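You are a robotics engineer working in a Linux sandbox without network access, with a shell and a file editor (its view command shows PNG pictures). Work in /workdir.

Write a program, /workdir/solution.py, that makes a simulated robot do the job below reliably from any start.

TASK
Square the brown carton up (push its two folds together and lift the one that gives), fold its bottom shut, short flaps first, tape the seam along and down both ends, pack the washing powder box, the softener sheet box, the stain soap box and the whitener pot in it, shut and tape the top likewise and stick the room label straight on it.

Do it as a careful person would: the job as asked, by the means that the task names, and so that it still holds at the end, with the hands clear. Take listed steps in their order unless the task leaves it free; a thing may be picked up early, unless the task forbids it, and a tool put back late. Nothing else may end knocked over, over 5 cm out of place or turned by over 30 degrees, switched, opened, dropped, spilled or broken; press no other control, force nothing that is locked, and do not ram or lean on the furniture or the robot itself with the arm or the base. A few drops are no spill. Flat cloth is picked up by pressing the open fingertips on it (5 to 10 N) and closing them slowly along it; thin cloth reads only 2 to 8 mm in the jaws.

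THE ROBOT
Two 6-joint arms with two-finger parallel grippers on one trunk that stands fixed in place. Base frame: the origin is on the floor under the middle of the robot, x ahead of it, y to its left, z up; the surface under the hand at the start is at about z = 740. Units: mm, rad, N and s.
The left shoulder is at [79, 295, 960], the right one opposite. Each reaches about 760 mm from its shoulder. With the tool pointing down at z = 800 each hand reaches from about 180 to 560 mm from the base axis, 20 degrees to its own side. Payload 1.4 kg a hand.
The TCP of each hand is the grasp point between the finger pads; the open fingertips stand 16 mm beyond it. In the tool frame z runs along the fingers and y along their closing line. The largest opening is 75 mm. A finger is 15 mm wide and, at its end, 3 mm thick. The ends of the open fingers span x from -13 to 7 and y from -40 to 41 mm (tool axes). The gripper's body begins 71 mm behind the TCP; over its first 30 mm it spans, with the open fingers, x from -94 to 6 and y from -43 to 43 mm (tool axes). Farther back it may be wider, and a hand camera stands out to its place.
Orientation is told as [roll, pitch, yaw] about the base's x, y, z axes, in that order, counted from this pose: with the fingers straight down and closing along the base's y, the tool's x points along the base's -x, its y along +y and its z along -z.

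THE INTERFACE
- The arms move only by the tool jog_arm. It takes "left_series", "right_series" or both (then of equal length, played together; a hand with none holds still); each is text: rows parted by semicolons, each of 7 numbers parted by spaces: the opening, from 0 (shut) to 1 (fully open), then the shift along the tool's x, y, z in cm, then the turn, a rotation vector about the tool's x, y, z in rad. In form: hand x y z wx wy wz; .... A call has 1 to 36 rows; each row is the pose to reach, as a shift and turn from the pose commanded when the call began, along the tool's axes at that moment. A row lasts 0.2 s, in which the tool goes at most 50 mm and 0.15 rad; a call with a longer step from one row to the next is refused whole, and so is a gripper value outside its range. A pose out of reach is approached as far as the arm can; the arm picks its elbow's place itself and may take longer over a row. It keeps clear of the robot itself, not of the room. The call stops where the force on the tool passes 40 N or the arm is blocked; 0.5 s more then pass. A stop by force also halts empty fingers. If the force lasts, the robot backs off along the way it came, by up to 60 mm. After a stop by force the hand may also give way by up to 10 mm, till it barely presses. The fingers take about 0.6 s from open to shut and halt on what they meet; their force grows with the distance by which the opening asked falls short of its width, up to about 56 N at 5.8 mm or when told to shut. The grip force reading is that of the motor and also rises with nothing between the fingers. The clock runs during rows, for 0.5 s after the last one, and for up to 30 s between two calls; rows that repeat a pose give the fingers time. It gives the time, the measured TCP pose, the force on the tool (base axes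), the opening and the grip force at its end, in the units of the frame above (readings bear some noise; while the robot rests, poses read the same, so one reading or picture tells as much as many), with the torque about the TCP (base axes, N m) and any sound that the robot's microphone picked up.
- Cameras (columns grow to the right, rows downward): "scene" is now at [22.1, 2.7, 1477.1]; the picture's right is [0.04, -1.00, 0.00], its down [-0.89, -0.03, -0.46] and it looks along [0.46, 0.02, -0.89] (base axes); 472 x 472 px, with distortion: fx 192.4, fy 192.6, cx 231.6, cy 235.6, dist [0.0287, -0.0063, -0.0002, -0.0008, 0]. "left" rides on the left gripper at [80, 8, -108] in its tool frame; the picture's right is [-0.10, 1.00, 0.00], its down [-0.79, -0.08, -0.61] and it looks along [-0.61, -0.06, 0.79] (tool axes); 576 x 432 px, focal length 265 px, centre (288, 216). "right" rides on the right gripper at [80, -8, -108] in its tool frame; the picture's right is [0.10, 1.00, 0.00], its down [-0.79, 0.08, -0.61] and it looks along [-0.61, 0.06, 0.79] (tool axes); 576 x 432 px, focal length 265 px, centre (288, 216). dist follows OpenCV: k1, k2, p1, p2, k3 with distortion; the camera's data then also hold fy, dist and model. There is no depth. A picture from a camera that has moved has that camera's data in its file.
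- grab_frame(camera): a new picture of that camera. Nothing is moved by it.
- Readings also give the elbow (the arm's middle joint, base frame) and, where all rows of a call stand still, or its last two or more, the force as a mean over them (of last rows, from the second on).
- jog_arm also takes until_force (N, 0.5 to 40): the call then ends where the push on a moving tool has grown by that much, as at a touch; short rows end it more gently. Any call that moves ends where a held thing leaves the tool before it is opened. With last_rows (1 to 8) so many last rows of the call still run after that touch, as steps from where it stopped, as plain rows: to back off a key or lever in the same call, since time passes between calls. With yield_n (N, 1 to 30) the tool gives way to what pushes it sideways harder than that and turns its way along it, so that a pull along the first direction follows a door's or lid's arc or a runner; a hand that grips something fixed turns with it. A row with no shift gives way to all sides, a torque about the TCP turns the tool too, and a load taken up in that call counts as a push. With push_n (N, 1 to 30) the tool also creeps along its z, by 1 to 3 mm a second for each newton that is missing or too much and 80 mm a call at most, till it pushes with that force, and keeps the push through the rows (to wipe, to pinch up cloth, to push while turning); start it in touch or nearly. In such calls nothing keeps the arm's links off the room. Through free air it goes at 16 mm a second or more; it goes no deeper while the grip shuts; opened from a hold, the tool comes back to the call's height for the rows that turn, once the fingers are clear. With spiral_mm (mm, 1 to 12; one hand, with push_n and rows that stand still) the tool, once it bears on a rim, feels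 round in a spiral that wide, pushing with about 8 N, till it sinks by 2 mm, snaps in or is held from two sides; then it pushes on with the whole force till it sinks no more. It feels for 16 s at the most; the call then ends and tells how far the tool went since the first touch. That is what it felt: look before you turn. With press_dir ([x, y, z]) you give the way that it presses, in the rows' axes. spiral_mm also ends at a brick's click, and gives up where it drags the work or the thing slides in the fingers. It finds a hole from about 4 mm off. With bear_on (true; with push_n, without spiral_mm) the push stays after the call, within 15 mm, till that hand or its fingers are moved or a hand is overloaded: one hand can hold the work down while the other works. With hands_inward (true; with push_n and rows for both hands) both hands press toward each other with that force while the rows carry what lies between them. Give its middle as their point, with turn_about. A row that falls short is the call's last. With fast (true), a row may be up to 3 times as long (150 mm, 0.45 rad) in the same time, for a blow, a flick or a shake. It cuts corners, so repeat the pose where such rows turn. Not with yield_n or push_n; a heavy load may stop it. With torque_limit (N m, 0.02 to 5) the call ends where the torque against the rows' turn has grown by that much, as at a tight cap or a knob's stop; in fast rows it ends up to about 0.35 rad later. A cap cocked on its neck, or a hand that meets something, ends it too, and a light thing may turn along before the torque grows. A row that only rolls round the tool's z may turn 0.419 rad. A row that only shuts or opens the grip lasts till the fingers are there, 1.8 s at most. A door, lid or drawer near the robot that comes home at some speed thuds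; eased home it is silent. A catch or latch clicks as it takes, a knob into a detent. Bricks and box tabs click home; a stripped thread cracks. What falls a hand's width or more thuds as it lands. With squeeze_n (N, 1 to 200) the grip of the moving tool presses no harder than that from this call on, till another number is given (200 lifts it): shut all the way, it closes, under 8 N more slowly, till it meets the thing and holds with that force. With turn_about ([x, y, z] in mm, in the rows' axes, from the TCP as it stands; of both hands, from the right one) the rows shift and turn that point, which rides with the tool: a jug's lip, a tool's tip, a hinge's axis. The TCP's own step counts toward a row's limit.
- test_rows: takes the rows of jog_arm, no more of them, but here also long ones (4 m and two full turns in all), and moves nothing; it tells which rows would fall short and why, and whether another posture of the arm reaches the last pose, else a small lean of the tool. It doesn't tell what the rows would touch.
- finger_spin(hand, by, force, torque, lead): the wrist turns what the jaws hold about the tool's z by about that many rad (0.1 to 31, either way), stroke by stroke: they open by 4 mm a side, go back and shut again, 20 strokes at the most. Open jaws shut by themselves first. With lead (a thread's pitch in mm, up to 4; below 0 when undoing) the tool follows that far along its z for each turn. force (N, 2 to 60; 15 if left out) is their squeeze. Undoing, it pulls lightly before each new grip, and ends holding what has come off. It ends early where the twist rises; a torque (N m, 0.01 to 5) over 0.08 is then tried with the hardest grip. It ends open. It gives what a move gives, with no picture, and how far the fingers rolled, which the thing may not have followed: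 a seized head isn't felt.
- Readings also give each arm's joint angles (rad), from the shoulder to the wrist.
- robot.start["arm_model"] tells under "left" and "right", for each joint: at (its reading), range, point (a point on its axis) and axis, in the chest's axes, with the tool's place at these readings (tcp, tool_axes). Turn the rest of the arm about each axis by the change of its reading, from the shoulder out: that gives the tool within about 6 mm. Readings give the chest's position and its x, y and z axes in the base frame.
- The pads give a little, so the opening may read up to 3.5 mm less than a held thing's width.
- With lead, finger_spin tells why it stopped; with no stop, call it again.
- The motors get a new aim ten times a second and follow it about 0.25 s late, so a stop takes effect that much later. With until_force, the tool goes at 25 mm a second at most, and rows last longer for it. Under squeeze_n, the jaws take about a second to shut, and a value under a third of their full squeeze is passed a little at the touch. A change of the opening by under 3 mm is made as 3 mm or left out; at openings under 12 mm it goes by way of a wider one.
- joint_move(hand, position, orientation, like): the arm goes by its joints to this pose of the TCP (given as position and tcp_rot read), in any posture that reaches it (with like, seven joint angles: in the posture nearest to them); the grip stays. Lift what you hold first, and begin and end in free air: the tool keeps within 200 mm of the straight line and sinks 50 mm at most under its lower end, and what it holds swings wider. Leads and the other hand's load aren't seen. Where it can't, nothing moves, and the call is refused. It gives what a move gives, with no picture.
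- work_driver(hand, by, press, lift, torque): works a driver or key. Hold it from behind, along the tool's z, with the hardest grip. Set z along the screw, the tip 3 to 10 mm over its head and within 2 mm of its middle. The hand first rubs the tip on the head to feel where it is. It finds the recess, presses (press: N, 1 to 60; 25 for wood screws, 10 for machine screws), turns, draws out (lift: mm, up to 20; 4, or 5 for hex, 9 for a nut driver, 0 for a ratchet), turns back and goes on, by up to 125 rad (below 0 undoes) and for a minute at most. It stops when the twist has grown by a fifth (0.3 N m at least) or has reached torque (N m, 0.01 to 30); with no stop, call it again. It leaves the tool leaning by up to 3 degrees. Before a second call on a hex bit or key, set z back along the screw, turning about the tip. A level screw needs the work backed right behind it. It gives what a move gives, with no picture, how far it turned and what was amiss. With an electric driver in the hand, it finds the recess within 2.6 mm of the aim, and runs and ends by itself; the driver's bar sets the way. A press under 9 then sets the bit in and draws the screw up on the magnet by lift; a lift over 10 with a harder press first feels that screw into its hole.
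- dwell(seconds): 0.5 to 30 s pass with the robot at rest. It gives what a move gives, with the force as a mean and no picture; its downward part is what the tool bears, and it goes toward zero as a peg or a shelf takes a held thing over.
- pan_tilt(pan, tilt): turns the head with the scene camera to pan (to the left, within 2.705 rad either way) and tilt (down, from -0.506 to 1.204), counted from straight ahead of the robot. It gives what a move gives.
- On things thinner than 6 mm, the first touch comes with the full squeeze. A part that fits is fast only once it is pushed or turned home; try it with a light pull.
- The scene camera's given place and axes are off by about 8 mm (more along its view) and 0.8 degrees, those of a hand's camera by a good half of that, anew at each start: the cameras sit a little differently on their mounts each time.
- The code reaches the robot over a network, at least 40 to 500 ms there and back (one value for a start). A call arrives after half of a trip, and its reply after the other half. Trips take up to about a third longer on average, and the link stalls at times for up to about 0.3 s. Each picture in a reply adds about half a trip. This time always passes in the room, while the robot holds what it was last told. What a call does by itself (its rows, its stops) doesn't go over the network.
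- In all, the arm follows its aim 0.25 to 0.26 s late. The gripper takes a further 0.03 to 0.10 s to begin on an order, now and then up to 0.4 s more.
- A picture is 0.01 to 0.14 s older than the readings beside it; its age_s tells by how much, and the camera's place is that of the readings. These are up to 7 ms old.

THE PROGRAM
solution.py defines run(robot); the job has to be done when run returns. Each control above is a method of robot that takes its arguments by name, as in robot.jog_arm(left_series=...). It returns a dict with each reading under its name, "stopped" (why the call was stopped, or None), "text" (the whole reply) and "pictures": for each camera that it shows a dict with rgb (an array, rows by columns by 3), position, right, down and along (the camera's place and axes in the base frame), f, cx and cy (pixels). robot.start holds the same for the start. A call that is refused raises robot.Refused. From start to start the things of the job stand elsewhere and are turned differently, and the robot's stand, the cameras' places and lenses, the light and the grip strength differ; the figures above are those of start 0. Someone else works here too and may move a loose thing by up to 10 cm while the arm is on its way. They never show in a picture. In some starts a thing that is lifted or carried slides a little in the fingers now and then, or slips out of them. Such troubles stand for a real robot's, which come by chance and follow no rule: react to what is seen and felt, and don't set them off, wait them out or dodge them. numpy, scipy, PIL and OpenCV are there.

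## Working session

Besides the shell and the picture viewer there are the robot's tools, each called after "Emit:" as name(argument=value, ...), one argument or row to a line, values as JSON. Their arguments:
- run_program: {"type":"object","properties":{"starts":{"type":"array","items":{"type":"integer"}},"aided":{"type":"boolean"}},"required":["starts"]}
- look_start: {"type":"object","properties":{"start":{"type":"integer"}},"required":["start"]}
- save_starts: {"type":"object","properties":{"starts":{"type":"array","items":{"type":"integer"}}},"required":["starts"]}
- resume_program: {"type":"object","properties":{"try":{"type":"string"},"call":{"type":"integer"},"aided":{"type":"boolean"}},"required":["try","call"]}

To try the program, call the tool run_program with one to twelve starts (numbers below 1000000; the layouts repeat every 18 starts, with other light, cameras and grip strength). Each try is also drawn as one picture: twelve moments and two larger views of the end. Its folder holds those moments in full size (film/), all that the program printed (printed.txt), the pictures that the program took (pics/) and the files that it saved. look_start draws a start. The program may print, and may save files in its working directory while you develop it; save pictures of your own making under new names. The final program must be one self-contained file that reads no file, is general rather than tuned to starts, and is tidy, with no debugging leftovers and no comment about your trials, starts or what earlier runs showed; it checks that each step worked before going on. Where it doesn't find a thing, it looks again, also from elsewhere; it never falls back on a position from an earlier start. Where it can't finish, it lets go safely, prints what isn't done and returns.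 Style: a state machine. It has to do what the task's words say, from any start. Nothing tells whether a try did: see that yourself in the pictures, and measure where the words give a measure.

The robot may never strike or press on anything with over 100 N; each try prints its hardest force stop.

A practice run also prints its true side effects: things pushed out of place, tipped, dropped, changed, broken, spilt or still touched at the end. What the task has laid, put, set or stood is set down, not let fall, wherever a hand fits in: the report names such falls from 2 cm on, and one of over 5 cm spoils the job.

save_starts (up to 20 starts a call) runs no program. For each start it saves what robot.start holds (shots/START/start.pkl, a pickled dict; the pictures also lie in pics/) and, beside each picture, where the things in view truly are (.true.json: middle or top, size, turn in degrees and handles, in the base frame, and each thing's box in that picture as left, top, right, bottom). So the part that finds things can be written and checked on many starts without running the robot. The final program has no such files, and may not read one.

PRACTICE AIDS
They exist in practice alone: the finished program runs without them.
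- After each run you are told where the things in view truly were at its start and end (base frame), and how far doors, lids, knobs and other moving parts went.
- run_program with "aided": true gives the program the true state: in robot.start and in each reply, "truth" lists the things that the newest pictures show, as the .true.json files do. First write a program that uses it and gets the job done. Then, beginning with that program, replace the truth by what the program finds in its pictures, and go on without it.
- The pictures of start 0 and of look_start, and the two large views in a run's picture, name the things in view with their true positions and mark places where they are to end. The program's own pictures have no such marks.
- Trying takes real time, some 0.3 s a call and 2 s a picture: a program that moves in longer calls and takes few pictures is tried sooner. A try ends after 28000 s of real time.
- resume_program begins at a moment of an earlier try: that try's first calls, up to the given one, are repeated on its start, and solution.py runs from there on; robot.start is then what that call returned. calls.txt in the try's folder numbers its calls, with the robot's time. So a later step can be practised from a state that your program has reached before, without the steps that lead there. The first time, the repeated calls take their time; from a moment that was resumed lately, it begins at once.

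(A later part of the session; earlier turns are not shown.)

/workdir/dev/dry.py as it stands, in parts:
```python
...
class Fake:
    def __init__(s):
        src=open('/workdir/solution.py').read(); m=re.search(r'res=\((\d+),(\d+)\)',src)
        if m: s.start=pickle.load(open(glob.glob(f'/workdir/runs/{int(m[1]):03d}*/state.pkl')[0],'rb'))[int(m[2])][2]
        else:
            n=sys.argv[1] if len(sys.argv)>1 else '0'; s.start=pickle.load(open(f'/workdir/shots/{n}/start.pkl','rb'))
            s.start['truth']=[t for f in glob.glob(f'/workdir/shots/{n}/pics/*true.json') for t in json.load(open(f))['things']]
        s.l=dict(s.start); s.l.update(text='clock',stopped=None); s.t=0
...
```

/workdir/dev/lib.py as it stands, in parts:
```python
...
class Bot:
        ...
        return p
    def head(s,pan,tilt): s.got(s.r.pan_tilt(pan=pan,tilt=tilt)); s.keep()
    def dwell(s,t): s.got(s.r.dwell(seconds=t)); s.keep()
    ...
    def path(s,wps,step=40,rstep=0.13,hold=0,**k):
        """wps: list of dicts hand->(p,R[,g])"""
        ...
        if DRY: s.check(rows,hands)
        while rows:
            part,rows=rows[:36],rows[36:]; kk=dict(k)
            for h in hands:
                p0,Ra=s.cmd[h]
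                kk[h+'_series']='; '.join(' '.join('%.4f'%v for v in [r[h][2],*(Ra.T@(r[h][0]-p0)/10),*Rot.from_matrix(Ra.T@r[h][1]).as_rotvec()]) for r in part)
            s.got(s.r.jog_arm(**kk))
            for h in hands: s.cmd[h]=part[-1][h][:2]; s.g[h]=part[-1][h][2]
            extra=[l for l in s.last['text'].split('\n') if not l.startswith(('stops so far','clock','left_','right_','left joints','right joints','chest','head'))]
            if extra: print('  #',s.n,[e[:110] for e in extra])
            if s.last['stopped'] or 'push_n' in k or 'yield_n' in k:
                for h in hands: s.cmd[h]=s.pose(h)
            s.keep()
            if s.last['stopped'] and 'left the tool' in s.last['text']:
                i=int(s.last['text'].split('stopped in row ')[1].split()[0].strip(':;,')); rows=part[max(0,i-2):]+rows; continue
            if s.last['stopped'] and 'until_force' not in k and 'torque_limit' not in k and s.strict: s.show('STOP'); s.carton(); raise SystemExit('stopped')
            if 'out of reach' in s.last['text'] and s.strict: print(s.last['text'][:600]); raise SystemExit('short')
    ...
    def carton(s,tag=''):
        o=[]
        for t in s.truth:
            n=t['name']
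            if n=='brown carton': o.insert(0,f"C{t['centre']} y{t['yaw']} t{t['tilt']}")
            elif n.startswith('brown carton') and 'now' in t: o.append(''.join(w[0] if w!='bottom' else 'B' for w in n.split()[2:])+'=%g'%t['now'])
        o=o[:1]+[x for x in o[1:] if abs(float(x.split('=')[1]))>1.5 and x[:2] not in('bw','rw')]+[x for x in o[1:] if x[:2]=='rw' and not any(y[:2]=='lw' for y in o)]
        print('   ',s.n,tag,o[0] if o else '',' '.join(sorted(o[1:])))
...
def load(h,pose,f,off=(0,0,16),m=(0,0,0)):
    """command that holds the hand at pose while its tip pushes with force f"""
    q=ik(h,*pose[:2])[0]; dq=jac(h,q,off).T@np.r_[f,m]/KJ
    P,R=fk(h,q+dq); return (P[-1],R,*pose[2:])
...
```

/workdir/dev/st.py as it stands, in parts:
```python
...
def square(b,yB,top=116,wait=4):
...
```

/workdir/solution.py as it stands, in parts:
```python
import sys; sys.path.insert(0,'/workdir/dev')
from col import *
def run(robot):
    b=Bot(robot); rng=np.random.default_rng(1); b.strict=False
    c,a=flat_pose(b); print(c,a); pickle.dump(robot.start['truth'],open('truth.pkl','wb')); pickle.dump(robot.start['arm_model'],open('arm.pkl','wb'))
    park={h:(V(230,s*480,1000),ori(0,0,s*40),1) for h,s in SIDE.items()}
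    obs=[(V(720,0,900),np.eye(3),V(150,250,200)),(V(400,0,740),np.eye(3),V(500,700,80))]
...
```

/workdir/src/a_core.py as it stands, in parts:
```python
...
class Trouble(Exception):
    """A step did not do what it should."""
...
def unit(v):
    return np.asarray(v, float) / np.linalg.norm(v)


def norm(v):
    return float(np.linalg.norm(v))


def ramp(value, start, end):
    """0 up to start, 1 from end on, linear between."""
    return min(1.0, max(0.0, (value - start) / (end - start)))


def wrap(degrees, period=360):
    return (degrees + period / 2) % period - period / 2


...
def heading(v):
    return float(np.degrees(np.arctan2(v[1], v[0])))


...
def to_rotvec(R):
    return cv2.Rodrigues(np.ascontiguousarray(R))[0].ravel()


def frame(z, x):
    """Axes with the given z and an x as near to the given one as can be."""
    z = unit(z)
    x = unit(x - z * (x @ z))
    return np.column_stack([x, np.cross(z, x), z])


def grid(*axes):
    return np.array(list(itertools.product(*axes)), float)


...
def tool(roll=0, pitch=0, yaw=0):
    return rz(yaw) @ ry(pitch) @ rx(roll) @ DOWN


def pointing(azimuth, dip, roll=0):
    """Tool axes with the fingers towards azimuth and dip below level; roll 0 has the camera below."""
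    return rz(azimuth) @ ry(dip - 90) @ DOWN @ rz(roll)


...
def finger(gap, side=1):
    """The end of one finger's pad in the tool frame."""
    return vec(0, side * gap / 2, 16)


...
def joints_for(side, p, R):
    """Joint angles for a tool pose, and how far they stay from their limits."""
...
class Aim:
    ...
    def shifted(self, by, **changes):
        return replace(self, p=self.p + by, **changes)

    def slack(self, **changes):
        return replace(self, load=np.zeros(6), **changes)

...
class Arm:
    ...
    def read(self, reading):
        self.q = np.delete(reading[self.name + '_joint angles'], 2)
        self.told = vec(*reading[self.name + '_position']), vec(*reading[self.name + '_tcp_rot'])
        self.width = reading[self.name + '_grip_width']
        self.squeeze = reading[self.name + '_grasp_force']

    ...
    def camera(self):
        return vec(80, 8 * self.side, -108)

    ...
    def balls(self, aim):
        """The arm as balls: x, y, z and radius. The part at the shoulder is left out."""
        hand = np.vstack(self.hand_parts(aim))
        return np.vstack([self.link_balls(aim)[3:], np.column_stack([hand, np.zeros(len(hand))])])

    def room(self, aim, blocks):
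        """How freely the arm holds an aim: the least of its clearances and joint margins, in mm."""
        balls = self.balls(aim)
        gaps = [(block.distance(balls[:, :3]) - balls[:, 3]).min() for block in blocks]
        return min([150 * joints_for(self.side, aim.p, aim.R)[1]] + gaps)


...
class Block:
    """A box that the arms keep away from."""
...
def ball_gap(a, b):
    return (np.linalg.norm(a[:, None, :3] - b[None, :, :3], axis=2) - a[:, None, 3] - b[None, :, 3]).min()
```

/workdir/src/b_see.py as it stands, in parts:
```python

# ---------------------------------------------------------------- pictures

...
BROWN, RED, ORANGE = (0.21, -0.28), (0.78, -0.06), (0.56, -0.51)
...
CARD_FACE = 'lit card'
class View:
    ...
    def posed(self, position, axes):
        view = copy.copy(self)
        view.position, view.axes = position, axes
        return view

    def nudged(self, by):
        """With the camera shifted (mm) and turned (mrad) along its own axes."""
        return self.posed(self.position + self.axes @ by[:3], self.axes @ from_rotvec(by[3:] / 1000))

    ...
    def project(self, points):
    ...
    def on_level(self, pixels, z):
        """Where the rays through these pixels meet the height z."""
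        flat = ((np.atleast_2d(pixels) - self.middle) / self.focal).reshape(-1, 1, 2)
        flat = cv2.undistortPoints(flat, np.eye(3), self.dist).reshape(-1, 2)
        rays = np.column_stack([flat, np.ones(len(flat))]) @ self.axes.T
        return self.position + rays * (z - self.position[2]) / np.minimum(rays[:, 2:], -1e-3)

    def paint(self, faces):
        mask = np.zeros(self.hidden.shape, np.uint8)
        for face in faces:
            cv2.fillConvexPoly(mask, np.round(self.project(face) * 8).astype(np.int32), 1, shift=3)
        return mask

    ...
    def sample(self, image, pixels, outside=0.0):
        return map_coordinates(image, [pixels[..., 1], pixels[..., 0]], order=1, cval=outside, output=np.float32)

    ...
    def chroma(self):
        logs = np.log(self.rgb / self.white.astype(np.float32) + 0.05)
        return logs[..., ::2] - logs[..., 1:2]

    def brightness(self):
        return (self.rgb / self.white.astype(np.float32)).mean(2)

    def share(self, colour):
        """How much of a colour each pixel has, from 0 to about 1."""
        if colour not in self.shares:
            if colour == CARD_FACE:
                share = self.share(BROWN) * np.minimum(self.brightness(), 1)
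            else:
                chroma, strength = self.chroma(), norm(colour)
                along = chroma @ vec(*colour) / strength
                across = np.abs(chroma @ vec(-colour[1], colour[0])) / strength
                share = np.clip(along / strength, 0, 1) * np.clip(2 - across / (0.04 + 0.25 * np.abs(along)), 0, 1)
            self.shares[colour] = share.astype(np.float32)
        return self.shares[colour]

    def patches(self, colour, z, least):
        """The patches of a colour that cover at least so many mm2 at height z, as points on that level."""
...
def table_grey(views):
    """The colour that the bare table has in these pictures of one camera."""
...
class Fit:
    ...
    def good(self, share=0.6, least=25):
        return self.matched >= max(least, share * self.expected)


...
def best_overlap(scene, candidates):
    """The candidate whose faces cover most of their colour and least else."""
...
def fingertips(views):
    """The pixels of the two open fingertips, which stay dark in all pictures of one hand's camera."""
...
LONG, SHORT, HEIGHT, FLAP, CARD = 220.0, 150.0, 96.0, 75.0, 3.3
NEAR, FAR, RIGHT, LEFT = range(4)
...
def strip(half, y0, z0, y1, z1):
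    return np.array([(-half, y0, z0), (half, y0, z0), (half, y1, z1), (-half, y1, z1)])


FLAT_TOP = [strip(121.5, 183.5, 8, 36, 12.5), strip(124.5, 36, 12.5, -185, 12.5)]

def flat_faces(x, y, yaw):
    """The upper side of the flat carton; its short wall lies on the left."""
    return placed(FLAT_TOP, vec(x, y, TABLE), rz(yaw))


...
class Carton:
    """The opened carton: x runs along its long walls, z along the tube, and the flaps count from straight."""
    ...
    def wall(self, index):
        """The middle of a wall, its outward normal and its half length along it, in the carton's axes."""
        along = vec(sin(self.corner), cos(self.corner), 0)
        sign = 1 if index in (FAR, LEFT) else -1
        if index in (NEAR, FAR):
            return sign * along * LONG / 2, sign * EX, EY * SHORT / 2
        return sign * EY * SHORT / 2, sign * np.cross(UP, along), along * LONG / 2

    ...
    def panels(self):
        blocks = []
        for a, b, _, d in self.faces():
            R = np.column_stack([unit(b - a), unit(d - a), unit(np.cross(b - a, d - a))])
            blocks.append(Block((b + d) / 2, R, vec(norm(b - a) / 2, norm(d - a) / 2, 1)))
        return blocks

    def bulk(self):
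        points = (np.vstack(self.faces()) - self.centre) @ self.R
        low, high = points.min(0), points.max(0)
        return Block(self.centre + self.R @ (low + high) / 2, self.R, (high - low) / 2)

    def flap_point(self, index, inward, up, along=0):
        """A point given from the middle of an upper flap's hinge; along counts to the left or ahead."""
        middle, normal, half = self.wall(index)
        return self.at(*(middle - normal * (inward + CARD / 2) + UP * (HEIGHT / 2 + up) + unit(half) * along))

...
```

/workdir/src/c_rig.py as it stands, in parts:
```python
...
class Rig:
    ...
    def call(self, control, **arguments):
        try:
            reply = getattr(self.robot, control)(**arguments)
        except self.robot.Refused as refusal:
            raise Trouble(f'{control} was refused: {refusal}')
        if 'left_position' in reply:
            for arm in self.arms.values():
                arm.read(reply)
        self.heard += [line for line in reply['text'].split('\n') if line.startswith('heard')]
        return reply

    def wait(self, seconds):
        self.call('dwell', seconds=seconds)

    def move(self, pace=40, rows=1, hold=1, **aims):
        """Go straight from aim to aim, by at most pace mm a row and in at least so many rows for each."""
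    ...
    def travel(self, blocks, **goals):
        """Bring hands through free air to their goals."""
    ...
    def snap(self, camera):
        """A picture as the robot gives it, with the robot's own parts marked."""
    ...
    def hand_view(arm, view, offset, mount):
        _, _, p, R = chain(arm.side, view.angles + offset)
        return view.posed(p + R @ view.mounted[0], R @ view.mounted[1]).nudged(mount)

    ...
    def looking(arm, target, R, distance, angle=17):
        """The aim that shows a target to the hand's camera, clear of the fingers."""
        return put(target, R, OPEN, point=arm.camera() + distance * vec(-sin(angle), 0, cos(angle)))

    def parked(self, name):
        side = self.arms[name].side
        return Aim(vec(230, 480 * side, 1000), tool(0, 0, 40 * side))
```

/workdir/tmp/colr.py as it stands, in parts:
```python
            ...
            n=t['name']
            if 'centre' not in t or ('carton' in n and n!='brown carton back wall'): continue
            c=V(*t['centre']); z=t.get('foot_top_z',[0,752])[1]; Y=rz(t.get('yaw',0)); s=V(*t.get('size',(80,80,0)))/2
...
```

View /workdir/tmp/m.png

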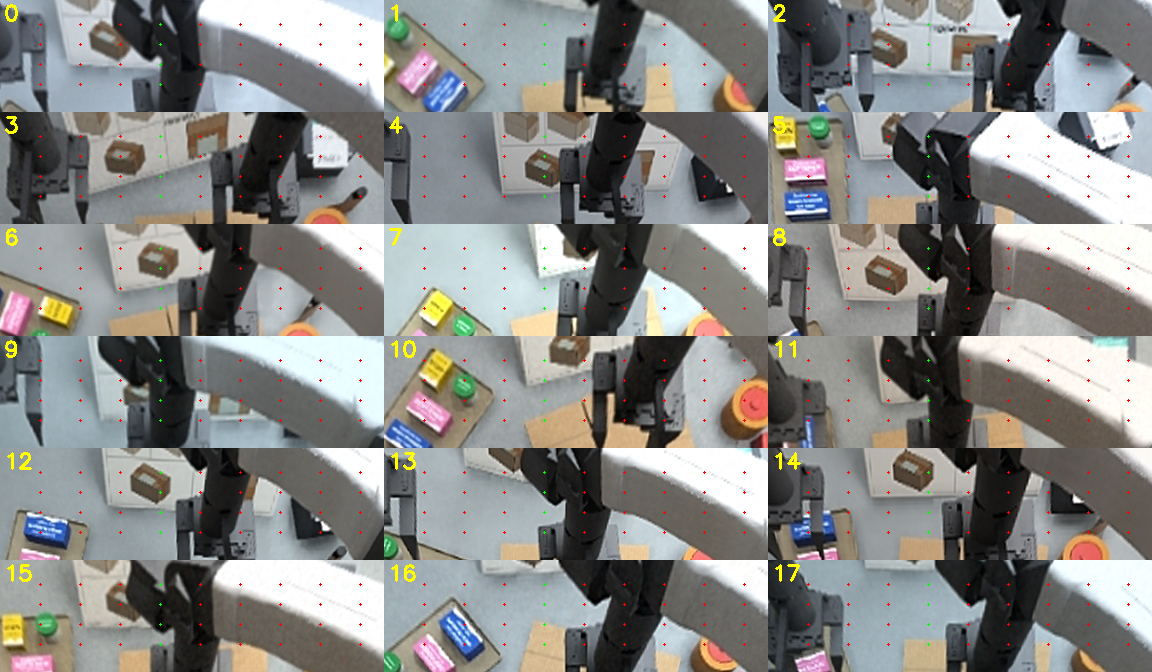

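```bash
cd /workdir; python - <<'E'
s=open('src/b_see.py').read()
s=s.replace("FLAT_TOP = [strip(121.5, 183.5, 8, 36, 12.5), strip(124.5, 36, 12.5, -185, 12.5)]","FLAT_TOP = [strip(120, 182.5, 7.5, 36, 12.5), strip(123.5, 36, 12.5, -184, 12.5)]")
s=s.replace("""np.clip(2 - across / (0.04 + 0.25 * np.abs(along)), 0, 1)
""","""np.clip(2 - across / (0.04 + 0.25 * np.abs(along)), 0, 1)
                if colour == BROWN:
                    share *= np.clip(6.5 - 3 * along / strength, 0, 1)
""")
open('src/b_see.py','w').write(s)
E
cat > src/d_job.py <<'E'

# ---------------------------------------------------------------- the job

FOLD = (LONG + SHORT) / 2 - 1
STANDING = TABLE + FLAP + HEIGHT / 2
SEEN_TIPS = np.array([(4.3, -39.1, 16), (4.3, 39.1, 16)])


class Job:
    """The steps of the job. Each step checks its result and returns the step that comes next."""

    def __init__(self, robot):
        self.rig = Rig(robot)
        self.left, self.right = self.rig.left, self.rig.right
        self.flat = None
        self.carton = None
        self.busy = np.zeros((0, 2))
        self.spot = None

    # ------------------------------------------------------------ getting ready

    def blocks(self):
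        return [LOW_THINGS] + ([self.carton.bulk()] if self.carton else [])

    def park(self, *names):
        self.rig.travel(self.blocks(), **{name: replace(self.rig.parked(name), gap=self.rig.arms[name].aim.gap)
                                          for name in names or self.rig.arms})

    def get_ready(self):
        self.rig.call('pan_tilt', pan=0, tilt=HEAD_TILT)
        self.rig.unsure.update(self.rig.arms)
        self.park()
        view = self.rig.snap('scene')
        self.rig.whites['scene'] = view.white = table_grey([view])
        self.flat = self.find_flat(view)
        return self.calibrate

    def find_flat(self, view):
        """Where the flat carton lies: x, y and yaw."""
        def scene(x):
            return [(view, flat_faces(*x), CARD_FACE)]

        def slots(x):
            lines = grid([*range(-112, -55, 6), *range(58, 115, 6)], range(27, 44, 2), [12]) @ rz(x[2]).T
            light = view.sample(view.brightness(), view.project(lines + (x[0], x[1], TABLE))).reshape(-1, 9)
            return np.median(np.ptp(light, axis=1))

        for points in view.patches(BROWN, TABLE + 12, 35000)[:3]:
            (x, y), (a, b), angle = cv2.minAreaRect(points[:, :2].astype(np.float32))
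            around = grid((-30, -15, 0, 15), (-15, 0, 15), (-6, 0, 6)) + (x, y, wrap(angle + 90 * (a > b), 180))
            fit = fit_outlines(scene, best_overlap(scene, around), (20, 20, 6), (8, 5, 3, 3))
            if fit.good(0.45):
                turned = np.r_[fit.x[:2], wrap(fit.x[2] + 180)]
                return turned if slots(turned) > 1.5 * slots(fit.x) else fit.x
        raise Trouble('the flat carton is not to be seen')

    def calibration_aims(self, arm, count=7):
        """Poses that show the flat carton from very different postures."""
        middle = vec(*self.flat[:2], TABLE)
        aims = [self.rig.looking(arm, middle, pointing(-arm.side * azimuth, dip, roll), distance)
                for azimuth, dip, roll, distance in grid((0, 35, 70, 100), (30, 50, 70), (-80, -40, 0, 40, 80),
                                                         (320, 400))]
        aims = [aim for aim in aims if arm.room(aim, self.rig.fixed + self.blocks()) > 30
                and PLATFORM.distance(np.linspace(aim.at(arm.camera()), middle - 70 * EX, 20)).min() > 15]
        angles = np.array([joints_for(arm.side, aim.p, aim.R)[0] for aim in aims]) * (2, 2, 2, 1, 1, 0.6)
        apart = np.linalg.norm(angles[:, None] - angles, axis=2)
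        chosen = [int(apart.sum(1).argmin())]
        while len(chosen) < count:
            chosen.append(int(apart[chosen].min(0).argmax()))
        order = min(itertools.permutations(chosen), key=lambda way: apart[way[:-1], way[1:]].sum())
        return [aims[i] for i in order]

    def calibrate(self):
        """Find the errors of the joints and the cameras from pictures of the flat carton."""
        rig, views, tips = self.rig, {}, {}
        for name, arm in rig.arms.items():
            views[name], lags = [], []
            for aim in self.calibration_aims(arm):
                rig.travel(self.blocks(), **{name: aim})
                views[name].append(rig.snap(name))
                lags.append((joints_for(arm.side, *arm.sent)[0] - arm.q) * arm.way)
            self.park(name)
            arm.friction = np.clip((np.median(lags, axis=0) * 3 + FRICTION) / 4, 0.6 * FRICTION, 1.4 * FRICTION)
            rig.whites[name], tips[name] = table_grey(views[name]), fingertips(views[name])
            for view in views[name]:
                view.white = rig.whites[name]
        above = rig.snap('scene')
        before, self.flat = self.flat, self.find_flat(above)
        if np.abs(self.flat - before).max() > 3:
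            raise Trouble('the carton was moved')

        def scene(x):
            faces = flat_faces(*x[:3])
            items = [(above.nudged(x[3:9]), faces, CARD_FACE)]
            for (name, arm), own in zip(rig.arms.items(), x[9:].reshape(2, 12)):
                items += [(rig.hand_view(arm, view, own[:6] / 1000, own[6:]), faces, CARD_FACE)
                          for view in views[name]]
            return items

        def tip_misses(x):
            misses = [views[name][0].posed(*views[name][0].mounted).nudged(own[6:]).project(SEEN_TIPS) - tips[name]
                      for name, own in zip(rig.arms, x[9:].reshape(2, 12))]
            return np.tile(np.ravel(misses), 8)

        spread = np.r_[20, 20, 5, 4, 4, 6, 8, 8, 8, ([25] * 6 + [2.5, 2.5, 4, 5, 5, 5]) * 2]
        fit = fit_outlines(scene, np.r_[self.flat, np.zeros(30)], spread, (45, 35, 25, 18, 12, 8, 5, 3, 3), tip_misses)
        if not fit.good(0.55):
            raise Trouble('the pictures of the carton do not agree')
        self.flat, rig.scene_error = fit.x[:3], fit.x[3:9]
        for arm, own in zip(rig.arms.values(), fit.x[9:].reshape(2, 12)):
            arm.offset, arm.mount = own[:6] / 1000, own[6:]
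            arm.aim = replace(arm.now(), gap=arm.aim.gap)
        self.map_table(above.nudged(rig.scene_error))
        return self.place_flat

    def map_table(self, view):
        """Note where the table is taken up by other things than the carton, and where the board leans."""
        light = cv2.GaussianBlur(np.log(view.brightness() + 0.05), (0, 0), 0.7)
        marked = np.hypot(*np.gradient(light)) > 0.045
        marked |= np.linalg.norm(cv2.GaussianBlur(view.chroma(), (0, 0), 1.2), axis=2) > 0.13
        ignored = cv2.dilate(view.paint(flat_faces(*self.flat)), np.ones((13, 13), np.uint8))
        marked &= cv2.dilate(view.hidden | ignored, np.ones((3, 3), np.uint8)) == 0
        _, labels, stats, _ = cv2.connectedComponentsWithStats(marked.astype(np.uint8))
        marked &= stats[labels, cv2.CC_STAT_AREA] > 20
        points = view.on_level(np.argwhere(marked)[:, ::-1].astype(float), TABLE)[:, :2]
        self.busy = points[(np.abs(points - (480, 0)) < (320, 550)).all(1)]
        ahead = self.busy[(self.busy[:, 0] > 480) & (np.abs(self.busy[:, 1] + 60) < 120), 0]
        if len(ahead):
            foot = vec(np.percentile(ahead, 2), -60, TABLE)
            self.rig.fixed = [PLATFORM, MAST, Block(foot + ry(40) @ vec(40, 0, 160), ry(40), vec(40, 270, 170))]

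    def free_place(self, wish, leeway, halves):
        """The place nearest to the wish at which rectangles of these half sizes lie on bare table."""
        def cost(place):
            off = np.abs(self.busy - place)
            return norm(place - wish) + sum(np.maximum(0, (half - off).min(1)).sum() for half in np.array(halves))
        return min(grid(*(np.arange(-way, way + 1, 10) for way in leeway)) + wish, key=cost)

    # ------------------------------------------------------------ squaring the carton

    def place_flat(self):
        """Slide the flat carton under two fingertips to where there is room to open it."""
        goal = self.free_place(vec(390, -60), (30, 80), [(140, 205), (45, 245)])
        self.spot = vec(*self.free_place(vec(400, -35), (20, 40), [(135, 100)]), TABLE)
        for _ in range(10):
            x, y, yaw = self.flat
            if np.abs(goal - (x, y)).max() < 12 and abs(yaw) < 3:
                return self.open_carton
            turn, start = float(np.clip(-yaw, -28, 28)), vec(x, y, TABLE)

            def tips(t, height, press=0):
                aims = {}
                for name, arm in self.rig.arms.items():
                    first, last = start + rz(-turn / 2) @ EY * arm.side * 100, vec(*goal, TABLE) + rz(turn / 2) @ EY * arm.side * 100
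                    force = press * (0.5 * (t > 0) * unit(last - first) - UP)
                    R = tool(0, -10, turn * (t - 0.5) - arm.side * 10)
                    aims[name] = put(first + (last - first) * t + UP * height, R, CLOSED, force)
                return aims

            self.rig.travel(self.blocks(), **tips(0, 100))
            self.rig.move(**tips(0, 25))
            self.rig.move(rows=3, **tips(0, 11, 6))
            self.rig.move(pace=15, rows=2, hold=2, **tips(1, 11, 6))
            self.rig.move(rows=2, hold=0, **tips(1, 14))
            self.rig.move(rows=3, hold=0, **tips(1, 100))
            self.stand_back()
            self.flat = self.find_flat(self.rig.snap('scene'))
        raise Trouble('the flat carton does not slide')

    def stand_back(self, *names):
        """Take hands out of the view from above."""
        goals = {}
        for name in names or self.rig.arms:
            arm = self.rig.arms[name]
            goals[name] = Aim(vec(370, self.spot[1] + arm.side * 290, 960), tool(0, -15, -10 * arm.side))
        self.rig.travel(self.blocks(), **goals)

    def open_carton(self):
        """Push the two folds together, lift the left one and bring it up until the tube stands on a short wall."""
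        rig, Y = self.rig, rz(self.flat[2])
        side, gap = Y[:, 1], 40.0
        pad = finger(gap)

        def at(y, z):
            return vec(*self.flat[:2], TABLE) + y * side + z * UP

        def folds(out, height, push=0.0):
            return dict(left=put(at(FOLD + out - height ** 2 / 440, height), Y @ tool(-25), gap,
                                 push * (UP * (height - 25) / 370 - side), pad),
                        right=put(at(-FOLD - 3 - out, height if out > 0 else 1), Y @ tool(5), CLOSED,
                                  push * (side - 0.3 * UP)))

        def raised(corner, push, shift=0.0, lift=0.0, lean=5.0):
            foot = at(-FOLD - 4 + shift, lift)
            top = at(-FOLD + SHORT + shift + LONG * cos(corner), 2 + LONG * sin(corner))
            grip = top - (2 + 16 * ramp(corner, 45, 95)) * (side * cos(corner) + UP * sin(corner))
            along, k = unit(foot - top), ramp(corner, 18, 90)
            return dict(left=put(grip + 2 * side * ramp(corner, 45, 95),
                                 Y @ ry(-25 * k) @ tool(-25 - 5 * min(1, 2 * k)), gap, push * along, pad),
                        right=put(foot, Y @ ry(-10 * k) @ tool(lean), CLOSED,
                                  -push * (along @ side) * side - 2 * (lift < 1) * UP))

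        rig.travel(self.blocks(), **folds(30, 100))
        rig.move(**folds(16, 25))
        rig.move(rows=3, **folds(12, 4))
        rig.move(rows=3, **folds(-2, 3))
        for push, height in ((4, 3), (9, 3), (14, 3), (14, 12), (15, 22), (18, 32), (22, 45), (22, 60)):
            rig.move(rows=2, **folds(-2, height, push))
        for corner, push in ((20, 12), (25, 7), (35, 5), (45, 4)):
            rig.move(rows=3, **raised(corner, push))
        span = norm(self.left.now().at(pad) - self.right.now().at(TIP))
        if not 325 < span < 360:
            raise Trouble('the fold did not give')
        for station in ((55, 3), (60, 1, 0, 10, 10), (68, 1, 60, 15, 25), (78, 1, 120, 15, 35), (88, 1, 120, 15, 45),
                        (97, 1, 120, 15, 50)):
            rig.move(rows=3, pace=25, hold=0, **raised(*station))

        top = at(-FOLD + SHORT + 120 + LONG * cos(97) - 34, 3 + LONG * sin(97))
        rig.move(rows=4, left=put(top, Y @ ry(-25) @ tool(-25), gap, -7 * UP, finger(gap, -1)))
        rig.move(rows=3, right=[self.right.aim.shifted(-40 * side + 15 * UP).slack(),
                                self.right.aim.shifted(-100 * side + 130 * UP).slack()])
        self.carton = Carton(at(-FOLD + SHORT / 2 + 120 + LONG / 2 * cos(97), 2 + LONG / 2 * sin(97)), Y @ ry(-90), 97)
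        return self.stand_up

    def see_carton(self, views, prior, spread=(25, 25, 10, 0.01), around=((0, 0, 0, 0),), also=None):
        """The carton that fits the pictures best among those that differ from the prior in x, y, yaw and corner."""
        def shape(x):
            return replace(prior, centre=prior.centre + vec(x[0], x[1], 0), R=rz(x[2]) @ prior.R,
                           corner=prior.corner + x[3])

        def scene(x):
            return [(view, shape(x).faces(), BROWN) for view in views]

        fit = fit_outlines(scene, best_overlap(scene, np.array(around, float)), spread, (10, 7, 5, 3, 3))
        return shape(fit.x), fit

    def flap_pinch(self, carton, gap, back=0.0, tilt=0.0):
        """The right hand's slanting hold on the upper far flap."""
        up = vec(sin(tilt), 0, cos(tilt))
        R = carton.R @ frame(EY * sin(55) - up * cos(55), -EY * cos(55) - up * sin(55))
        return put(carton.flap_point(FAR, 0, 47, 20) + carton.R @ up * back, R, gap, point=vec(0, 0, 10))

    def stand_up(self):
        """Take the tube by a short bottom flap and turn it so that its bottom is up."""
        rig = self.rig
        tube, _ = self.see_carton([rig.snap('scene')], self.carton, (8, 12, 4, 5))
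        self.carton = tube
        before = self.flap_pinch(tube, 60, 75, 22)
        rig.travel([LOW_THINGS] + tube.panels(), right=before.shifted(-90 * tube.R[:, 1]))
        rig.move(right=before, hold=0)
        rig.move(pace=15, right=self.flap_pinch(tube, 60, 0, 22))
        rig.move(rows=5, right=self.flap_pinch(tube, PINCH, 0, 22))
        if self.right.width < 1.6:
            raise Trouble('the right hand missed the flap')
        top = self.left.aim.slack()
        rig.move(rows=3, hold=0, left=[top.shifted(8 * UP), top.shifted(vec(0, 25, 40)), top.shifted(vec(0, 200, 40))])

        hanging = Carton(vec(self.spot[0] - 20, self.flat[1] + 10, STANDING + 35), LEVEL, 60)
        way = []
        for t in np.linspace(0, 1, 13)[1:]:
            centre = tube.centre + (hanging.centre - tube.centre) * t + UP * 40 * sin(180 * t) ** 0.6
            R = rz(heading(tube.R[:, 1]) * (1 - t) - 90 * (1 - t)) @ ry(90 * t - 90)
            way.append(self.flap_pinch(Carton(centre, R, tube.corner + (60 - tube.corner) * t), PINCH, 0,
                                       22 - 14 * ramp(t, 0, 0.35)))
        rig.move(right=way)
        self.carton = hanging
        return self.square_up

    def square_up(self):
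        """Bend the hanging tube far past square with a finger inside, so that it springs back to square."""
        rig, tube = self.rig, self.carton
        self.carton, _ = self.see_carton([rig.snap('scene')], tube, (10, 20, 4, 15), grid([0], [0], [0], (-12, 0, 12)))

        def bent(corner):
            return replace(tube, corner=corner)

        def inside(corner, inward, up=45):
            return put(bent(corner).flap_point(LEFT, inward, up, -60), pointing(-50, 52, 30), CLOSED)

        rig.travel(self.blocks(), left=inside(60, 55, 115))
        rig.move(rows=3, hold=0, left=inside(60, 55))
        corners = (60, 75, 90, 105, 120, 135, 145, 153)
        rig.move(pace=20, left=[inside(c, 9) for c in corners],
                 right=[self.flap_pinch(bent(c), PINCH, 0, 8) for c in corners])
        rig.wait(3)
        corners = (140, 120, 100, 88)
        rig.move(pace=25, left=[inside(c, 9 + 40 * ramp(c, 120, 88)) for c in corners],
                 right=[self.flap_pinch(bent(c), PINCH, 0, 8) for c in corners])
        rig.move(left=[inside(88, 49, 115), inside(88, -130, 115)], hold=0)
        self.carton = Carton(self.spot + UP * (STANDING - TABLE), LEVEL)
        rig.move(pace=20, right=[self.flap_pinch(self.carton, PINCH, 0, 8).shifted(25 * UP),
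                                 self.flap_pinch(self.carton, PINCH, 0, 0)])
        self.carton, fit = self.see_carton([rig.snap('scene')], self.carton, (15, 25, 5, 15),
                                           grid([0], (-15, 0, 15), [0], (-15, 0, 15)))
        return None

E
cat > src/z_run.py <<'E'

def run(robot):
    job = Job(robot)
    step = job.get_ready
    while step:
        step = step()
E
cat > dev/harness.py <<'E'

# ================================================================ practice harness
import glob, os, pickle, sys, time, traceback
np.set_printoptions(precision=1, suppress=True, linewidth=220)
DRY = bool(os.environ.get('DRY'))
STOP_AT = os.environ.get('STOP_AT') or '@STOP@'
LOG = None
def log(*a):
    print(*a, file=LOG, flush=True)
class Dev:
    n = 0; truth = []; pics = 0; job = None; clock = 0; reply = None; step = ''
def T(name):
    for t in Dev.truth:
        if t['name'] in (name, 'brown carton ' + name): return t
def carton_text():
    o = []; head = ''
    for t in Dev.truth:
        n = t['name']
        if n == 'brown carton': head = 'C(%d,%d,%d) y%d t%d' % (*t['centre'], t['yaw'], t['tilt'])
        elif n.startswith('brown carton') and 'now' in t:
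            k = ''.join(w[0] if w != 'bottom' else 'B' for w in n.split()[2:])
            if abs(t['now']) > 2.5 and k not in ('bw', 'rw'): o.append('%s=%d' % (k, t['now']))
    f, b = T('brown carton'), T('back wall')
    if f and b: head += ' mid(%d,%d,%d)' % tuple((vec(*f['centre']) + vec(*b['centre'])) / 2)
    return head + ' ' + ' '.join(sorted(o))
def caller():
    for f in traceback.extract_stack()[::-1]:
        if f.name in vars(Job) and not f.name.startswith('_'): return '%s:%d' % (f.name, f.lineno)
_call = Rig.call
def call(self, control, **a):
    r = _call(self, control, **a); Dev.n += 1
    if 'truth' in r: Dev.truth = r['truth']
    if 'left_position' in r: Dev.reply = {k: v for k, v in r.items() if k not in ('pictures', 'truth')}; Dev.clock = r.get('clock', 0)
    extra = [l[:140] for l in r['text'].split('\n') if not l.startswith(('stops so far', 'clock', 'left_', 'right_', 'left joints', 'right joints', 'chest', 'head'))]
    Dev.last = control, [h for h in self.arms if h + '_series' in a], extra
    if control != 'jog_arm' and not DRY: log(Dev.n, caller(), control, a.get('camera', ''), carton_text() if control == 'dwell' else '')
    elif extra and not DRY: log('  #', Dev.n, extra)
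    return r
Rig.call = call
_play = Rig.play
def play(self, steps):
    if DRY: dry_check(self, steps)
    try: _play(self, steps)
    finally:
        if not DRY:
            o = []
            for h in steps[0]:
                arm = self.arms[h]; n, a = arm.now(), arm.aim
                o.append('%s%s e%s r%.0f w%.0f' % (h[0], np.round(n.at(TIP)).astype(int).tolist(), np.round(n.at(TIP) - a.at(TIP)).astype(int).tolist(), np.degrees(norm(to_rotvec(n.R @ a.R.T))), arm.width))
            log(Dev.n, caller(), *[x.replace(', ', ',') for x in o], carton_text())
Rig.play = play
def dry_check(rig, steps):
    job = Dev.job; o = []
    for h in steps[0]:
        arm = rig.arms[h]; m = [joints_for(arm.side, s[h].p, s[h].R)[1] for s in steps]; r = [min((b.distance(B[:, :3]) - B[:, 3]).min() for b in rig.fixed) for B in (arm.balls(s[h]) for s in steps)]
        if min(m) < .06: i = int(np.argmin(m)); o.append('%s ik %.2f@%d/%d %s' % (h[0], min(m), i, len(m), np.round(joints_for(arm.side, steps[i][h].p, steps[i][h].R)[0], 2).tolist()))
        if min(r) < 10: o.append('%s room %d' % (h[0], min(r)))
    cur = {h: a.aim for h, a in rig.arms.items()}
    aa = min(ball_gap(*(rig.arms[h].balls({**cur, **s}[h]) for h in cur)) for s in steps[::2] + steps[-1:])
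    if aa < 15: o.append('arms %d' % aa)
    if o: print('   ', caller(), '; '.join(o))
_fit = fit_outlines
def fit_outlines(scene, guess, *a, **k):
    if DRY: return Fit(np.array(guess, float), 100, 100)
    f = _fit(scene, guess, *a, **k); Dev.pics += 1; ims = []
    for view, faces, _ in scene(f.x)[:3]:
        im = cv2.resize(view.rgb[..., ::-1].astype(np.uint8), None, fx=2, fy=2, interpolation=cv2.INTER_CUBIC); P = view.project(np.vstack(faces)) * 2 + .5
        for q in faces: cv2.polylines(im, [np.int32((view.project(q) * 2 + .5) * 8)], True, (0, 255, 0), 1, cv2.LINE_AA, 3)
        c = np.clip((P.min(0) + P.max(0)) / 2, 0, im.shape[1::-1]); r = int(np.clip(np.ptp(P, axis=0).max() / 2 + 40, 110, 500))
        ims.append(cv2.resize(cv2.getRectSubPix(im, (2 * r, 2 * r), tuple(map(float, c))), (400, 400), interpolation=cv2.INTER_AREA))
    cv2.imwrite('fit_%03d_%02d_%s.jpg' % (Dev.n, Dev.pics, caller().split(':')[0]), np.hstack(ims))
    log('   fit', caller(), f.x[:33], f.matched, '/', f.expected, carton_text()); return f
_see = Job.see_carton
def see_carton(self, *a, **k):
    c, f = _see(self, *a, **k)
    if not DRY: log('   seen', c.centre, 'yaw %.1f corner %.1f' % (heading(c.R[:, 1]) - 90, c.corner), np.round(c.upper).tolist())
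    return c, f
Job.see_carton = see_carton
def signature(r): return np.r_[r['clock'], r['left_joint angles'], r['right_joint angles']]
def run(robot):
    global LOG
    LOG = open('log.txt', 'w'); job = Dev.job = Job(robot); name = 'get_ready'; Dev.truth = robot.start.get('truth', [])
    if robot.start.get('clock', 0) > 1:
        sig = signature(robot.start); found = []
        for f in glob.glob('/workdir/runs/*/ck_*.sig'):
            s = np.loadtxt(f); found.append((abs(s - sig)[1:].max() + abs(s - sig)[0] / 100, -os.path.getmtime(f), f))
        d, _, f = min(found); print('resume', f[14:], round(d, 3))
        name, Dev.n, state, rig = pickle.load(open(f[:-4] + '.pkl', 'rb')); rig['robot'] = robot
        job.rig.__dict__.update(rig); job.__dict__.update(state); job.left, job.right = job.rig.left, job.rig.right
    step = getattr(job, name); t0 = time.time(); marks = []
    while step and step.__name__ != STOP_AT:
        log('==', Dev.n, step.__name__, 'clock %.0f' % Dev.clock); marks.append('%s@%d' % (step.__name__, Dev.n))
        try: step = job.advance(step) if hasattr(job, 'advance') else step()
        except Trouble as t: print('TROUBLE', Dev.n, step.__name__, t, carton_text()); log('TROUBLE', t); break
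        if step and Dev.reply and not DRY:
            f = 'ck_%03d_%s' % (Dev.n, step.__name__); np.savetxt(f + '.sig', signature(Dev.reply))
            pickle.dump((step.__name__, Dev.n, {k: v for k, v in vars(job).items() if k not in ('rig', 'left', 'right')}, {k: v for k, v in vars(job.rig).items() if k != 'robot'}), open(f + '.pkl', 'wb'))
    print(' '.join(marks), 'end@%d' % Dev.n, 'clock %.0f real %.0f' % (Dev.clock, time.time() - t0), carton_text())
E
cat > dev/build.py <<'E'
"""build.py [final | STOP_AT]: writes solution.py"""
import sys,glob
src=''.join(open(f).read() for f in sorted(glob.glob('/workdir/src/[a-y]_*.py')))
arg=sys.argv[1] if len(sys.argv)>1 else ''
if arg=='final': out=src+open('/workdir/src/z_run.py').read()
else:
    open('/workdir/dev/prog.py','w').write(src+open('/workdir/dev/harness.py').read().replace('@STOP@',arg))
    out="import sys\nsys.path.insert(0,'/workdir/dev')\nsys.dont_write_bytecode=True\nimport shutil; shutil.copy('/workdir/dev/prog.py','prog.py')\nfrom prog import run\n"
open('/workdir/solution.py','w').write(out)
E
cat > dev/dry2.py <<'E'
"""dry2.py start [first step]: geometric dry run; the arms do as told and things are where they are expected"""
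import os,sys,pickle,json,glob; os.environ['DRY']='1'; sys.dont_write_bytecode=True; sys.path.insert(0,'/workdir/dev')
import prog; from prog import *
n=sys.argv[1] if len(sys.argv)>1 else '0'
class Fake:
    class Refused(Exception): pass
    def __init__(s): s.start=pickle.load(open(f'/workdir/shots/{n}/start.pkl','rb')); s.t=0
    def __getattr__(s,c):
        def f(**k):
            s.t+=k.get('seconds',.65)+.2*max(k.get(h+'_series','').count(';')+1 for h in ('left','right')); Dev.clock=s.t
            return dict(text='clock',stopped=None,pictures=s.start['pictures'])
        return f
_p=Rig.play
def play(s,steps):
    _p(s,steps)
    for a in s.arms.values(): a.q=joints_for(a.side,a.aim.p,a.aim.R)[0]-a.offset+PLAY*a.way; a.width=a.aim.gap or 2.6
Rig.play=play
rb=Fake(); TR={t['name']:t for f in glob.glob(f'/workdir/shots/{n}/pics/*true.json') for t in json.load(open(f))['things']}
def find_flat(s,v):
    if s.spot is not None: return vec(*s.free_place(vec(390,-60),(30,80),[(140,205),(45,245)]),0)
    c=TR.get('brown carton',dict(centre=[470,-60,0],yaw=-90)); a=c['yaw']+90; return np.r_[(vec(*c['centre'])-75*rz(a)[:,1])[:2],a]
Job.find_flat=find_flat; Job.map_table=lambda s,v:setattr(s.rig,'fixed',[PLATFORM,MAST,Block(vec(550,-60,740)+ry(40)@vec(40,0,160),ry(40),vec(40,270,170))])
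prog.fingertips=lambda v:np.zeros((2,2)); prog.best_overlap=lambda s,c:min(c,key=norm)
if os.path.exists('/workdir/dev/stubs.py'): exec(open('/workdir/dev/stubs.py').read())
os.chdir('/tmp'); run(rb)
E
python dev/build.py; for s in 0 8 10; do python dev/dry2.py $s; done
```

```text
    stand_up:1048 r ik -0.13@48/50 [0.74, -1.66, 2.98, 0.47, 1.32, -1.31]; r room 6
TROUBLE 74 stand_up the right hand cannot reach [ 220. -154.  989.]  
get_ready@0 calibrate@6 place_flat@40 open_carton@49 stand_up@73 end@74 clock 168 real 2  
    place_flat:960 l room 9; r room -17
    place_flat:961 l room 9; r room -25
    place_flat:962 r room -22
    stand_up:1048 r ik -0.13@48/50 [0.74, -1.66, 2.98, 0.47, 1.32, -1.31]; r room 6
TROUBLE 74 stand_up the right hand cannot reach [ 220. -154.  989.]  
get_ready@0 calibrate@6 place_flat@40 open_carton@49 stand_up@73 end@74 clock 162 real 2  
    place_flat:959 l ik -0.00@33/35 [0.67, 1.3, 0.24, 1.45, 1.65, 0.49]
    place_flat:960 l ik 0.05@0/3 [0.67, 1.26, 0.46, 1.26, 1.65, 0.49]
    stand_up:1048 r ik -0.13@48/50 [0.74, -1.66, 2.98, 0.47, 1.32, -1.31]; r room 6
TROUBLE 71 stand_up the right hand cannot reach [ 220. -154.  989.]  
get_ready@0 calibrate@5 place_flat@38 open_carton@46 stand_up@70 end@71 clock 159 real 2  
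```

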